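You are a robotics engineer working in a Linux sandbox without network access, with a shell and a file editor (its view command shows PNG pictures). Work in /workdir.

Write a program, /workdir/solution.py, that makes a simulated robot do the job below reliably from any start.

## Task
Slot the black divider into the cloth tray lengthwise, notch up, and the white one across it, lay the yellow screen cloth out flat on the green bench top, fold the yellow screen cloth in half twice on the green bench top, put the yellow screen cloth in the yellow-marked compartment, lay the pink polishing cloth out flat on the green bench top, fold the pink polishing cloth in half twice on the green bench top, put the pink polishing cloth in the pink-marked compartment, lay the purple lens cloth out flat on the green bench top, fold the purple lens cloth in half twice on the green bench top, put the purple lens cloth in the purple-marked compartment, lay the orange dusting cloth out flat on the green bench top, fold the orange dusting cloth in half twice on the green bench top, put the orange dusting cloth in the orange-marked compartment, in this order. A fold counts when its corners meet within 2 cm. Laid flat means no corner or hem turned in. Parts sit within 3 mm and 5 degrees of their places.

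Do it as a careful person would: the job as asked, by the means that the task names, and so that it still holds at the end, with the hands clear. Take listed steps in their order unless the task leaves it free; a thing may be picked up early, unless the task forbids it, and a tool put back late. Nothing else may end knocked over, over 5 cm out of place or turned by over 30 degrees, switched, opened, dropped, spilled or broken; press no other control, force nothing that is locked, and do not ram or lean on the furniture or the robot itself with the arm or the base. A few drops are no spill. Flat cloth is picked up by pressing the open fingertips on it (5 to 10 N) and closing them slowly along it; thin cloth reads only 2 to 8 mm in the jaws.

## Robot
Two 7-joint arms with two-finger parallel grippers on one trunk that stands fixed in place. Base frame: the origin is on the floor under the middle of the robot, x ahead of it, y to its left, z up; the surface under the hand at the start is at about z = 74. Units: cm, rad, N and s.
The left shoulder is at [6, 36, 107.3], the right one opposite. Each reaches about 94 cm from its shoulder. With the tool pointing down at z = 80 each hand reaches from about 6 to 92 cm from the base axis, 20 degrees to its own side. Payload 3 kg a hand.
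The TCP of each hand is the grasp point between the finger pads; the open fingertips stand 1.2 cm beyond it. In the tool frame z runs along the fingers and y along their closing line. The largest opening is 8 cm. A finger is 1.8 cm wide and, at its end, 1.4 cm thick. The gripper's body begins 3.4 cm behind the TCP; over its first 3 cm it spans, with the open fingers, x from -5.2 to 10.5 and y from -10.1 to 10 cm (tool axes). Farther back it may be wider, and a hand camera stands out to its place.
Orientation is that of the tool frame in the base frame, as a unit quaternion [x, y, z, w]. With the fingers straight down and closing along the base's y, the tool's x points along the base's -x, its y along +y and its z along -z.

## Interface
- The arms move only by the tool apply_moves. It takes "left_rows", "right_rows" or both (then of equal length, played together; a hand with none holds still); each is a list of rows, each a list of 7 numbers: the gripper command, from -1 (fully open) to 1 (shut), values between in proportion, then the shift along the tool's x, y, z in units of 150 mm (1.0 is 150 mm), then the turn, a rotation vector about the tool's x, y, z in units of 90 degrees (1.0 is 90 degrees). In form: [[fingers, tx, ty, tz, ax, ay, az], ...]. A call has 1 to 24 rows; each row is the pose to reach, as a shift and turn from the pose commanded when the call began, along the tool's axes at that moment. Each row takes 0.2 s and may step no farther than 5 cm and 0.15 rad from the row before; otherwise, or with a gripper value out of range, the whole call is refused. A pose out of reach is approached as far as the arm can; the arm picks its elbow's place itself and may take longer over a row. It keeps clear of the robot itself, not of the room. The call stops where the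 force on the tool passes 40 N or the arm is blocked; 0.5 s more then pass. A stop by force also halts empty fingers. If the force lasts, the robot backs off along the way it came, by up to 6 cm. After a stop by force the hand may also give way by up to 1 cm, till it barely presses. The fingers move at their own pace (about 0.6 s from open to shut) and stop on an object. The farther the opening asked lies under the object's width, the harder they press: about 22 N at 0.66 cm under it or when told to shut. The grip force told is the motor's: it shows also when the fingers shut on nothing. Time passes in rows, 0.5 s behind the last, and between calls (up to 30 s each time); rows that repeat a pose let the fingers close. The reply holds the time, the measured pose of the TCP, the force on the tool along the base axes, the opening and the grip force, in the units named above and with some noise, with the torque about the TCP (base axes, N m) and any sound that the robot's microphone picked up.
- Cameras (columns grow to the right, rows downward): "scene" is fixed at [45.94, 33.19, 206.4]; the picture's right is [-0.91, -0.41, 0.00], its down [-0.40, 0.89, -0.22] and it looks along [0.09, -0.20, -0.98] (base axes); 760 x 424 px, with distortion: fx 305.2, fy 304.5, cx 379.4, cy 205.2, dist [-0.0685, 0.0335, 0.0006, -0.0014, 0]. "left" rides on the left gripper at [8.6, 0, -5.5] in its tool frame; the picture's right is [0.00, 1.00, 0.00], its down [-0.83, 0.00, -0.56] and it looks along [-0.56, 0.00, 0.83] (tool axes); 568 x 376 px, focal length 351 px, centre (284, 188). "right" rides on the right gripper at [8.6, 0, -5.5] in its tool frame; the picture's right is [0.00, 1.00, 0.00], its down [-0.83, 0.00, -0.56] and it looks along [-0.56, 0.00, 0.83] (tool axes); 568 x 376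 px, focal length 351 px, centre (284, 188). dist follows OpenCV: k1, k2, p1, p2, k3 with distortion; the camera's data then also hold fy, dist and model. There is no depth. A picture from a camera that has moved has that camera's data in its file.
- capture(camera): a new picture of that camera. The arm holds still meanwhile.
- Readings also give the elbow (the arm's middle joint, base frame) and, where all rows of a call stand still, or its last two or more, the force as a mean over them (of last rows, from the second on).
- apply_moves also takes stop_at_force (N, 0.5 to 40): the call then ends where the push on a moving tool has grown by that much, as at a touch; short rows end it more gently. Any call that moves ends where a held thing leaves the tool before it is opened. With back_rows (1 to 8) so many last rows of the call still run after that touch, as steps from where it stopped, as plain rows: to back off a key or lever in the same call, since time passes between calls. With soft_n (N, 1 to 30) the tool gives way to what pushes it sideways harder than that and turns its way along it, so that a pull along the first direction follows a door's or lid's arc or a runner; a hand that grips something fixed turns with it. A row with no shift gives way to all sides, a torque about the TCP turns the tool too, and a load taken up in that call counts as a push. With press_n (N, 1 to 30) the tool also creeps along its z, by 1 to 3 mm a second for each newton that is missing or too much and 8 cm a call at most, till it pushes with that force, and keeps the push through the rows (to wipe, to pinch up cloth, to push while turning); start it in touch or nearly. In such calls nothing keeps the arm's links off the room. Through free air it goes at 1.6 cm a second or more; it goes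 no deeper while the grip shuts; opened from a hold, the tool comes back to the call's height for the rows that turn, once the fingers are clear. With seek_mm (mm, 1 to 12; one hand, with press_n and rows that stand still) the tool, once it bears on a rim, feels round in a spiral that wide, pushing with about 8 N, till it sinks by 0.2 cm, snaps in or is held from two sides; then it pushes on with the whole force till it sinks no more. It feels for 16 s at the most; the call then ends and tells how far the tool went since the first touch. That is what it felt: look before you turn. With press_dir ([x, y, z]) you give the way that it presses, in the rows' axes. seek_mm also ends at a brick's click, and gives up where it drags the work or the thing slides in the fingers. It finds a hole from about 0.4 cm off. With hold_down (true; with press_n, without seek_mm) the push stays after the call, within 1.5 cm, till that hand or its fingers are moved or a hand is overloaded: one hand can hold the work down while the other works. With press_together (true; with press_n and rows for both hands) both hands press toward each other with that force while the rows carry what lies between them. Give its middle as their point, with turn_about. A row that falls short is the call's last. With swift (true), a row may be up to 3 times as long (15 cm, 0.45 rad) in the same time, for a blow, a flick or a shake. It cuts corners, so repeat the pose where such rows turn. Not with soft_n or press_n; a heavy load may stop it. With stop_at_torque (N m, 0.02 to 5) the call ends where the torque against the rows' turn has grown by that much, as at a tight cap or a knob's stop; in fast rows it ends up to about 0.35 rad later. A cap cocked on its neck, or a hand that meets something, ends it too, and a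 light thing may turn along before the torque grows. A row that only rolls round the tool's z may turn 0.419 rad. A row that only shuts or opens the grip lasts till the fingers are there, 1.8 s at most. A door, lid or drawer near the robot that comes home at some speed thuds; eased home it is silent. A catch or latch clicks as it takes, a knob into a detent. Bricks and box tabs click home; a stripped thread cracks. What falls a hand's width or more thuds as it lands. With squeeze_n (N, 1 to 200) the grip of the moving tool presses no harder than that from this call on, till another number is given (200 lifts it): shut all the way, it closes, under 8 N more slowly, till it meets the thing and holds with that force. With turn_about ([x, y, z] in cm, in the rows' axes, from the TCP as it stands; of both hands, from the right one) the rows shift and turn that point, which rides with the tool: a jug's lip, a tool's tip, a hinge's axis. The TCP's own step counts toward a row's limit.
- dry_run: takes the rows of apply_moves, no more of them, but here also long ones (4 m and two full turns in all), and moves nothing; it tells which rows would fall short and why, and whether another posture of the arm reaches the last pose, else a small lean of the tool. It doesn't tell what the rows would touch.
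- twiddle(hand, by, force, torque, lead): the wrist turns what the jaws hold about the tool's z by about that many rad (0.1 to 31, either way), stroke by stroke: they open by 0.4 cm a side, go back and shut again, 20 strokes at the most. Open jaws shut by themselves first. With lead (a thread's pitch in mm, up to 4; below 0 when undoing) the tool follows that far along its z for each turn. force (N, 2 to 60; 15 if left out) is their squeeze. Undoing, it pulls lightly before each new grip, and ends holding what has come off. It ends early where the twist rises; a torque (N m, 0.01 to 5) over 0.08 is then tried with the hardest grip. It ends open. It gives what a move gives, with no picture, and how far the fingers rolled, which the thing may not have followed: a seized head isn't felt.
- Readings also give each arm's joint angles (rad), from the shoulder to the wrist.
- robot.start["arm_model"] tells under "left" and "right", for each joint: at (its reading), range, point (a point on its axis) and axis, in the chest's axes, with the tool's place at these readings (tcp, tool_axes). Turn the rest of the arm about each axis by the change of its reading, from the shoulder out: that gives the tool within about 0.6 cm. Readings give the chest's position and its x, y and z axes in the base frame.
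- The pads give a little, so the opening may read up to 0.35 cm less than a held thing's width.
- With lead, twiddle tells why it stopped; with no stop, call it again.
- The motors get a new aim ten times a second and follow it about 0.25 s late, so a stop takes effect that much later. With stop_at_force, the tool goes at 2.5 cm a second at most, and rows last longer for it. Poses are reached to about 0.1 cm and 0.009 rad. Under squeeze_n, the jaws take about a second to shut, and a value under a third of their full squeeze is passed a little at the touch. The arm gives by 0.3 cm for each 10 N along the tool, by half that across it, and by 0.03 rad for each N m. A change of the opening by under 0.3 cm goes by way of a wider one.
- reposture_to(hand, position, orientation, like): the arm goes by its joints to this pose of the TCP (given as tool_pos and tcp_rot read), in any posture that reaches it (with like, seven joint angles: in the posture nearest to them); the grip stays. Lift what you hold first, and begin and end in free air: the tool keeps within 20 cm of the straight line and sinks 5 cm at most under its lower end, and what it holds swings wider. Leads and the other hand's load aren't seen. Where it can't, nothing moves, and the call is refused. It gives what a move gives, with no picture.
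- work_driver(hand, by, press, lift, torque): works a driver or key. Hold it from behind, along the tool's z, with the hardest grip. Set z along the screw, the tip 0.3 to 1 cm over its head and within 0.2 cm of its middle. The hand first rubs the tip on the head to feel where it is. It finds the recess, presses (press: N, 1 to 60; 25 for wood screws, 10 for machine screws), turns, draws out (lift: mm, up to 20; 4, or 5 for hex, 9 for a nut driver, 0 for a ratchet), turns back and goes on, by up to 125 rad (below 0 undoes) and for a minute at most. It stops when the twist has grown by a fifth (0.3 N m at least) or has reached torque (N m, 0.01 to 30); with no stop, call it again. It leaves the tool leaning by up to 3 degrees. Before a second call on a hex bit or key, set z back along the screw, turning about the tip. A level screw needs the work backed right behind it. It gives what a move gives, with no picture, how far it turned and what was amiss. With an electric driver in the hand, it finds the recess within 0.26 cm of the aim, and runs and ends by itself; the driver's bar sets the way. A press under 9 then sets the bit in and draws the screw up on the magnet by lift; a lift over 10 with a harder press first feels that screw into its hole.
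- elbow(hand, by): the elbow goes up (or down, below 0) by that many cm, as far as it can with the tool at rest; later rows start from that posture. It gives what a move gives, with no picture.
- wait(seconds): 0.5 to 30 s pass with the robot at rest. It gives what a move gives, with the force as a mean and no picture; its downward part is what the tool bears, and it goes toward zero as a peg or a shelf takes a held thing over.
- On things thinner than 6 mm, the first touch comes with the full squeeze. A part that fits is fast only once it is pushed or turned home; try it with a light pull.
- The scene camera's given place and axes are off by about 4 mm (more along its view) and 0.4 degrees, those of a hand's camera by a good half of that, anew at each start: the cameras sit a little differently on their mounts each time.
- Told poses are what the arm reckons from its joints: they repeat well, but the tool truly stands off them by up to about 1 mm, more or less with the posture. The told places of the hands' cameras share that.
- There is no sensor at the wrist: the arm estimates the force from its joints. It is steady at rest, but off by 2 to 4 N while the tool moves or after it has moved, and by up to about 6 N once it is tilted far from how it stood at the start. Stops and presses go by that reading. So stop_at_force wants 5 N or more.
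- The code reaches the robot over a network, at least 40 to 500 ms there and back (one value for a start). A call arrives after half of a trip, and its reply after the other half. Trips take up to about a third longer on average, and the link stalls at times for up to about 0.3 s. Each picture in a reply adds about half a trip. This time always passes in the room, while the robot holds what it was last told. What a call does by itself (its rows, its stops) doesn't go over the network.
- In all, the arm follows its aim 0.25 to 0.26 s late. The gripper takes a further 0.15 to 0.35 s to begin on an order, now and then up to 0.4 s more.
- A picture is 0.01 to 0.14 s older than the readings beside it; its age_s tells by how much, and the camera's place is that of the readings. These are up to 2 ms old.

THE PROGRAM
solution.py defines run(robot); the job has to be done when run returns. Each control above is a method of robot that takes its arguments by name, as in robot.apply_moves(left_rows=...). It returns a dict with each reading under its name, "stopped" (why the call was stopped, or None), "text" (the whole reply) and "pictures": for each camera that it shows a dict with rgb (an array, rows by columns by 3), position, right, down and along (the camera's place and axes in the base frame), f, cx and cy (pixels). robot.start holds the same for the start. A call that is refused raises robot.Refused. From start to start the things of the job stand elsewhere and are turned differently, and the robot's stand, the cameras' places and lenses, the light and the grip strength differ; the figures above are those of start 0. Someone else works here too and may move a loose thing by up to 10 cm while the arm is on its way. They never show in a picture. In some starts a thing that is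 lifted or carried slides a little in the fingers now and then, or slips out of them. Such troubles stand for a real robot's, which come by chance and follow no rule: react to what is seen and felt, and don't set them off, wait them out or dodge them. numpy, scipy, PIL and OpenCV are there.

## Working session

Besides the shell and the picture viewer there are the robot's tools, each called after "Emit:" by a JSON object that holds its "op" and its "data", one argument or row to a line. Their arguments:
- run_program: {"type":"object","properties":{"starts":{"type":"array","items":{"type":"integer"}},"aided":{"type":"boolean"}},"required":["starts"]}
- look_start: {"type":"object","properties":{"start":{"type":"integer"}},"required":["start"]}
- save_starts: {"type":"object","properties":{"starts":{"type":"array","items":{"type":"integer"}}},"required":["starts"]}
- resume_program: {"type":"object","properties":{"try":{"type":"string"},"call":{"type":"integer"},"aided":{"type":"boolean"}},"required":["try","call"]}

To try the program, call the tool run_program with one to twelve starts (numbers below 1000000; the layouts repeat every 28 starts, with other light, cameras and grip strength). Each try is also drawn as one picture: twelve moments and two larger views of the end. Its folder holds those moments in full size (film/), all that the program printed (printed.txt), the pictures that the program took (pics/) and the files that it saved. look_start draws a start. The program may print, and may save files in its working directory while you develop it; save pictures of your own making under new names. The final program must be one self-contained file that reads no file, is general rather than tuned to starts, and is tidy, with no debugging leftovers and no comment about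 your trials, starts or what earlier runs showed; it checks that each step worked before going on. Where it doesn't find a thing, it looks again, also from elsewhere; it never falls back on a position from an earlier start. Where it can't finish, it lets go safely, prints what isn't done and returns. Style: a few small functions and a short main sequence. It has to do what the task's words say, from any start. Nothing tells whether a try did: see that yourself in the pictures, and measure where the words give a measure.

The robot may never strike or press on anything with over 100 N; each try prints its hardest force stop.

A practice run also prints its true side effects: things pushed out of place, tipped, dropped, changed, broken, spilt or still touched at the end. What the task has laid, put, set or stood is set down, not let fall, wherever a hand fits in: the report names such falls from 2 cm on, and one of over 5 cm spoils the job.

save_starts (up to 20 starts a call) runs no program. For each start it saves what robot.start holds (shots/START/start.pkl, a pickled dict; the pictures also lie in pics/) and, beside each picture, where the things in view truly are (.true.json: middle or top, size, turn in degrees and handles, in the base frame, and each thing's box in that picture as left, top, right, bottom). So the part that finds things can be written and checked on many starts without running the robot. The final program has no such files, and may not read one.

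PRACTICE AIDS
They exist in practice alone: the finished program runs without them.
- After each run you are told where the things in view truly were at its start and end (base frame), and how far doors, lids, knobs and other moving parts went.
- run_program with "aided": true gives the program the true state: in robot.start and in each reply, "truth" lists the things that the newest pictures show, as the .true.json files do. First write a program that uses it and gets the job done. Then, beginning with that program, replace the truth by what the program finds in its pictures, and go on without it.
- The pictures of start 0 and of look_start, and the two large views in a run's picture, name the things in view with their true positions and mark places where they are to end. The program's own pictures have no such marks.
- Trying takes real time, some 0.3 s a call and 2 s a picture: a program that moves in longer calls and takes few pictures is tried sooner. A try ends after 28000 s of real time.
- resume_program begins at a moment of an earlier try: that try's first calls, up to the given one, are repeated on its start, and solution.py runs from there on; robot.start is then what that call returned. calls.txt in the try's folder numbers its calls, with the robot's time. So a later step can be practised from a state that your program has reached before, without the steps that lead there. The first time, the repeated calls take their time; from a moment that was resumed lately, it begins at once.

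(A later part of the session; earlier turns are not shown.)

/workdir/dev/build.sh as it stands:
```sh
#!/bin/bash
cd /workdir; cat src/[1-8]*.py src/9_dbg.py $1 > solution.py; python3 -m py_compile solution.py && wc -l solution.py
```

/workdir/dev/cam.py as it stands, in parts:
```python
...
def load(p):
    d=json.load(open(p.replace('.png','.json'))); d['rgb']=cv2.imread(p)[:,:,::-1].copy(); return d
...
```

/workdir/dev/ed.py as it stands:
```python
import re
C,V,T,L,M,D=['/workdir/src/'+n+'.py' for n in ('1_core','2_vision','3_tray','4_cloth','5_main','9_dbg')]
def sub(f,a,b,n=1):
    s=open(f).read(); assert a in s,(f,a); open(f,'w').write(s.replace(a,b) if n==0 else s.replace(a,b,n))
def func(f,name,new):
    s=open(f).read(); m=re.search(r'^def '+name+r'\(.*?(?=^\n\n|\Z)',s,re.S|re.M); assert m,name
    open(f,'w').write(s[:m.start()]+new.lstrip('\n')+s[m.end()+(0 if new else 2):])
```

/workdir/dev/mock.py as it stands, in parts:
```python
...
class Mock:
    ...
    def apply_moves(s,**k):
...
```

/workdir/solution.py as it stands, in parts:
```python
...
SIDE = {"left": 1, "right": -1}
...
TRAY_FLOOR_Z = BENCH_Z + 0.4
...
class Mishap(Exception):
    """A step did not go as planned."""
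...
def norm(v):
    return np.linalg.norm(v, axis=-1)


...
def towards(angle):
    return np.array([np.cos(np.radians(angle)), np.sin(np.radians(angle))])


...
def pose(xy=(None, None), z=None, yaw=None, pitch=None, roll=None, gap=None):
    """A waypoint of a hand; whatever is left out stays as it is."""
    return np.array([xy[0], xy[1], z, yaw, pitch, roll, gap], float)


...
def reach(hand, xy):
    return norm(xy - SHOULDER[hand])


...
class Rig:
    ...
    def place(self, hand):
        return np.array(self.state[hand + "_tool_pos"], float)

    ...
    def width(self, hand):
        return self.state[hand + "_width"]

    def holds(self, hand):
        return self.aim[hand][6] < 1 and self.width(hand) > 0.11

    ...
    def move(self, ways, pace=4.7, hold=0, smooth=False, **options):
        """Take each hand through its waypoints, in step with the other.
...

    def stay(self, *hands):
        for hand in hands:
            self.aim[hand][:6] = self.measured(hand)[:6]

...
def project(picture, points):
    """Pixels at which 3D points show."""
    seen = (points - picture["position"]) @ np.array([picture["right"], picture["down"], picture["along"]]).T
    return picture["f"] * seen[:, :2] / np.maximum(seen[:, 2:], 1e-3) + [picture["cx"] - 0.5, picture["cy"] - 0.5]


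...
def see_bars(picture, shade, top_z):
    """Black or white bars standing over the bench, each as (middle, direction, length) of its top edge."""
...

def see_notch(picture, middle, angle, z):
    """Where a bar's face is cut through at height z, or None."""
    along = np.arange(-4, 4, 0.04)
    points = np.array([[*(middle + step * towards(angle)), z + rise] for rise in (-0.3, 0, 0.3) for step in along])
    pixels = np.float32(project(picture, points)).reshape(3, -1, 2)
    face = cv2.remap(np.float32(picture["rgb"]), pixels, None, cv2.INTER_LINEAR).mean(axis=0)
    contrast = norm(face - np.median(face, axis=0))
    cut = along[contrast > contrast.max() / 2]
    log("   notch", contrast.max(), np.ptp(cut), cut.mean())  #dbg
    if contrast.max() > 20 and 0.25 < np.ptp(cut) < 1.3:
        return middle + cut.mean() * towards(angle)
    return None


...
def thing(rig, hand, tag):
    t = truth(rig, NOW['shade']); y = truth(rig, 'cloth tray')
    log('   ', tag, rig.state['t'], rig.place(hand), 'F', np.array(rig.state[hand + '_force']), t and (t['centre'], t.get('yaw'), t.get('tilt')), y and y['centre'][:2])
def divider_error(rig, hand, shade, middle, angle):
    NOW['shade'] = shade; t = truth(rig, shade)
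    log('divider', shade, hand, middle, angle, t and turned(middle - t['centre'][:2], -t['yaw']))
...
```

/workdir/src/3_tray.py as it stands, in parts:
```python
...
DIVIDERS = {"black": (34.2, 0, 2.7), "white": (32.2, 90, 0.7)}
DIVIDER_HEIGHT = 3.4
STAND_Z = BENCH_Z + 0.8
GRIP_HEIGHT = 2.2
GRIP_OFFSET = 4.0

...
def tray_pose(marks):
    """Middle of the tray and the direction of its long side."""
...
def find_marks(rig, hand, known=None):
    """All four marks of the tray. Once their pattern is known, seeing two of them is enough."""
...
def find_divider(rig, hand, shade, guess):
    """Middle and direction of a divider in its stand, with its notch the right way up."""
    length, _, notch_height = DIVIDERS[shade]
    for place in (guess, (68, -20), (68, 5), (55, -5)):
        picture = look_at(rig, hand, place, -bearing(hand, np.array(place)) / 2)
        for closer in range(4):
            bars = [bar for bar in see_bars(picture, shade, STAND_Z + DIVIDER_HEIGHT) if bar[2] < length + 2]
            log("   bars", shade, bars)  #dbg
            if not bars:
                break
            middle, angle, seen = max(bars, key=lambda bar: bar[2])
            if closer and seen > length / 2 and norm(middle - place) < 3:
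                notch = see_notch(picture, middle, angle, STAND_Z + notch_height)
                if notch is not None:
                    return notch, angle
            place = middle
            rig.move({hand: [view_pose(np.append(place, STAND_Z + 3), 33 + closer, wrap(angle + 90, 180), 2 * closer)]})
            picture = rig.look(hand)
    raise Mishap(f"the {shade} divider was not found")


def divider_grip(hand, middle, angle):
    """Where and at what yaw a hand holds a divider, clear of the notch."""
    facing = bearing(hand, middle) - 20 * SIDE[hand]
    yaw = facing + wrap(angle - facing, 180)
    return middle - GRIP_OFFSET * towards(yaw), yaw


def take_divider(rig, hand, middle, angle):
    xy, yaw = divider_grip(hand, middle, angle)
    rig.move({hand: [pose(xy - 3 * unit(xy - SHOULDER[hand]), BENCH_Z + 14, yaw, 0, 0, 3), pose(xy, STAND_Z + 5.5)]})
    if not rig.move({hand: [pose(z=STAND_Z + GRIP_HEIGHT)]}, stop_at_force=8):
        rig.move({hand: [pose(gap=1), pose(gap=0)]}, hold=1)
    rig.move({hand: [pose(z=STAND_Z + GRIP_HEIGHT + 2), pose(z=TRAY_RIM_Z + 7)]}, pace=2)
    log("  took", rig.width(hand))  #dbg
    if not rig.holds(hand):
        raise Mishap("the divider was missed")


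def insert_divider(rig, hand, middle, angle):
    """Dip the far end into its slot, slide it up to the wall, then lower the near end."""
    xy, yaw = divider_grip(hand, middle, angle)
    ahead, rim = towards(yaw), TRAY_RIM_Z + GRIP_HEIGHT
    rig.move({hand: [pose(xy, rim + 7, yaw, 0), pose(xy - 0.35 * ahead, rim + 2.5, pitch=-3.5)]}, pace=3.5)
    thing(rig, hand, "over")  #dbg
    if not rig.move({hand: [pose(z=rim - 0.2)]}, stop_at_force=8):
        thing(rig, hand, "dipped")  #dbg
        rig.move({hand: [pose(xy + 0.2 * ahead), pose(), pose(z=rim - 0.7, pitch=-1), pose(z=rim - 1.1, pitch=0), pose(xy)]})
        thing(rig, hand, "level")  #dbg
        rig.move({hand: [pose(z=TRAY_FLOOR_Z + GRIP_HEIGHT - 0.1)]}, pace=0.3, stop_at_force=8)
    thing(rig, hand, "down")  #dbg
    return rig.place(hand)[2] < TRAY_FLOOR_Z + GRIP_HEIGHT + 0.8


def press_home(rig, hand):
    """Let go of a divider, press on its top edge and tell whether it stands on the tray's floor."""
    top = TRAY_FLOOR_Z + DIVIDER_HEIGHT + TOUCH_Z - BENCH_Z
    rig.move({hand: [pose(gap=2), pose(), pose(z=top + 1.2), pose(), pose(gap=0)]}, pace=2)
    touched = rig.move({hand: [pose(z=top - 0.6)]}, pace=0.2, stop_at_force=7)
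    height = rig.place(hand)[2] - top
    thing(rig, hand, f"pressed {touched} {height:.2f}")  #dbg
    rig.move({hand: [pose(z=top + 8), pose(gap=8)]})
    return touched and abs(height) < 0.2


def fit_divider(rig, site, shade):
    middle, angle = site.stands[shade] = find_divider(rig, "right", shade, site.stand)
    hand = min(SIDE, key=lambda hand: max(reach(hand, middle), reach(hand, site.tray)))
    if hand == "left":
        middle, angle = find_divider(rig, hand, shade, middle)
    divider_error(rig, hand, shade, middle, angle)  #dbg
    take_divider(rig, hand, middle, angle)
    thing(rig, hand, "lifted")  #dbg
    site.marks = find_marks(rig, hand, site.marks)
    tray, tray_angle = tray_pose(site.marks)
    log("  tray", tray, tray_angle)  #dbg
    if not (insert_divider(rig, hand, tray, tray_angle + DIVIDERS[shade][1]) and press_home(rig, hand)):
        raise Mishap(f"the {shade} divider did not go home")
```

```bash
cd /workdir && cp src/3_tray.py dev/old_tray.py && python3 - <<'P'
exec(open('dev/ed.py').read())
func(V,'see_notch','''def see_notch(picture, middle, angle, z):
    """Where a bar's face is cut through at height z, or None."""
    along = np.arange(-8, 8, 0.04)
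    points = np.array([[*(middle + step * towards(angle)), z + rise] for rise in (-0.3, 0, 0.3) for step in along])
    pixels = np.float32(project(picture, points)).reshape(3, -1, 2)
    face = cv2.remap(np.float32(picture["rgb"]), pixels, None, cv2.INTER_LINEAR).mean(axis=0)
    before, after = np.roll(face, 16, axis=0), np.roll(face, -16, axis=0)
    narrowness = norm(face - (before + after) / 2) - norm(before - after)
    peak = narrowness.argmax()
    contrast = norm(face - (before + after)[peak] / 2) * (np.abs(along - along[peak]) < 0.64)
    log("   notch", narrowness[peak], along[peak])  #dbg
    return middle + along[contrast > contrast.max() / 2].mean() * towards(angle) if narrowness[peak] > 18 else None
''')
sub(T,'GRIP_OFFSET = 4.0','GRIP_OFFSET = 2.2')
func(T,'insert_divider','''def lower_divider(rig, hand, middle, angle, floor_z):
    """Lower a divider to a floor, feeling it into the slots that it meets; tells whether it got there."""
    xy, yaw = divider_grip(hand, middle, angle)
    home = floor_z + GRIP_HEIGHT
    rig.move({hand: [pose(xy, home + 10, yaw, 0), pose(z=home + 5)]}, pace=3.5)
    for _ in range(3):
        rig.move({hand: [pose(z=home - 0.1)]}, pace=0.3, stop_at_force=8)
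        thing(rig, hand, "down")  #dbg
        if rig.place(hand)[2] < home + 0.5:
            return True
        rig.feel_in(hand)
    rig.move({hand: [pose(z=home + 10)]}, pace=1.5)
    return False
''')
func(T,'fit_divider','''def fit_divider(rig, site, shade):
    """Take a divider from its stand to its slots; if it will not go in, put it back."""
    middle, angle = site.stands[shade] = find_divider(rig, "right", shade, site.stand)
    hand = min(SIDE, key=lambda hand: max(reach(hand, middle), reach(hand, site.tray)))
    if hand == "left":
        middle, angle = find_divider(rig, hand, shade, middle)
    divider_error(rig, hand, shade, middle, angle)  #dbg
    take_divider(rig, hand, middle, angle)
    for _ in range(3):
        site.marks = find_marks(rig, hand, site.marks)
        tray, tray_angle = tray_pose(site.marks)
        log("  tray", tray, tray_angle)  #dbg
        if not rig.holds(hand):
            raise Mishap(f"the {shade} divider is not in the fingers")
        if lower_divider(rig, hand, tray, tray_angle + DIVIDERS[shade][1], TRAY_FLOOR_Z):
            return press_home(rig, hand)
    lower_divider(rig, hand, middle, angle, STAND_Z)
    raise Mishap(f"the {shade} divider would not go in")
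''')
sub(T,'''    log("  took", rig.width(hand))  #dbg
    if not rig.holds(hand):
        raise Mishap("the divider was missed")
''','''    log("  took", rig.width(hand))  #dbg
''')
sub(T,'''    return touched and abs(height) < 0.2''','''    if not touched or abs(height) > 0.2:
        raise Mishap("a divider does not stand on the tray's floor")''')
sub(T,'''press on its top edge and tell whether it stands on the tray's floor."""''','''press on its top edge and check its height."""''')
sub(C,'''    def stay(self, *hands):''','''    def feel_in(self, hand):
        """Press what the shut hand holds on a rim and feel round till it sinks."""
        self.state = self.robot.apply_moves(**{hand + "_rows": [[1, 0, 0, 0, 0, 0, 0]] * 2}, press_n=10, seek_mm=5)
        log("   seek", self.state["t"], self.place(hand), self.state["stopped"], [l for l in self.state["text"].split("\\n") if "seek" in l or "felt" in l or "sank" in l])  #dbg
        self.stay(hand)

    def stay(self, *hands):''')
open('dev/m3.py','w').write("NOW['tune'].update(steps=2, tries=2)\n")
P
bash dev/build.sh dev/m3.py; cat > dev/t9.py <<'P'
exec(open('/workdir/solution.py').read())
import glob,json
from PIL import Image
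log=lambda *a: print(*[np.round(x,1) if not isinstance(x,str) else x for x in a],end=' ')
for d in sorted(glob.glob('/workdir/runs/031_*')):
    print('\n',d[-2:],end=': ')
    for f in sorted(glob.glob(d+'/pics/*right.png'))[:32]:
        p=json.load(open(f[:-3]+'json')); p={k:np.array(v) for k,v in p.items()}; p['rgb']=np.array(Image.open(f).convert('RGB'))
        if not 100<p['position'][2]<106 or p['position'][0]<44: continue
        for shade in DIVIDERS:
            for m,a,l in see_bars(p,shade,STAND_Z+DIVIDER_HEIGHT):
                if l>17: print(shade[0],end=''); see_notch(p,m,a,STAND_Z+DIVIDERS[shade][2])
P
python3 dev/t9.py | sed 's/   notch//g'
```

```text
1195 solution.py

 32: b 60.3 -0.7 w 129.1 3.4 b 21.9 -0.4 w 108.2 3.7 b 51.6 -0.1 w 123.7 0.1 
 38: b 55.1 0.2 w 125.4 -0.0 b 38.2 -0.2 w 112.5 0.0 b 42.1 5.0 w 143.5 0.0 b 48.7 4.2 w 130.4 0.0 b 62.2 4.4 w 120.9 -0.0 b 58.1 4.3 w 126.8 -0.0 b 37.6 3.5 w 134.8 0.0 b 50.0 4.4 w 119.1 0.0 b 56.2 4.4 w 121.5 0.0 b 57.1 4.5 w 119.6 0.0 b 57.9 4.2 w 130.0 0.0 b 47.7 3.2 w 125.9 0.0 
 50: b 71.2 0.2 w 79.7 -0.0 b 47.5 0.0 w 95.3 0.0 b 72.3 0.1 w 65.0 -0.1 w 106.9 0.0 
 57: w 80.2 7.2 b 101.0 -0.4 w 118.4 -0.1 b 74.3 -2.5 w 112.9 0.2 b 95.0 -0.1 w 104.5 -0.0 w 135.3 0.1 
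 61: b 99.5 -0.0 w 58.2 -0.0 b 63.7 0.0 w 68.4 0.0 b 87.2 -0.2 w 61.1 0.0 w 95.0 -0.0 
 68: b 59.4 0.2 w 2.8 1.2 w 99.5 -0.0 b 44.5 0.0 w 119.7 0.1 b 59.2 0.2 w 4.4 -3.8 w 100.0 0.0 
```

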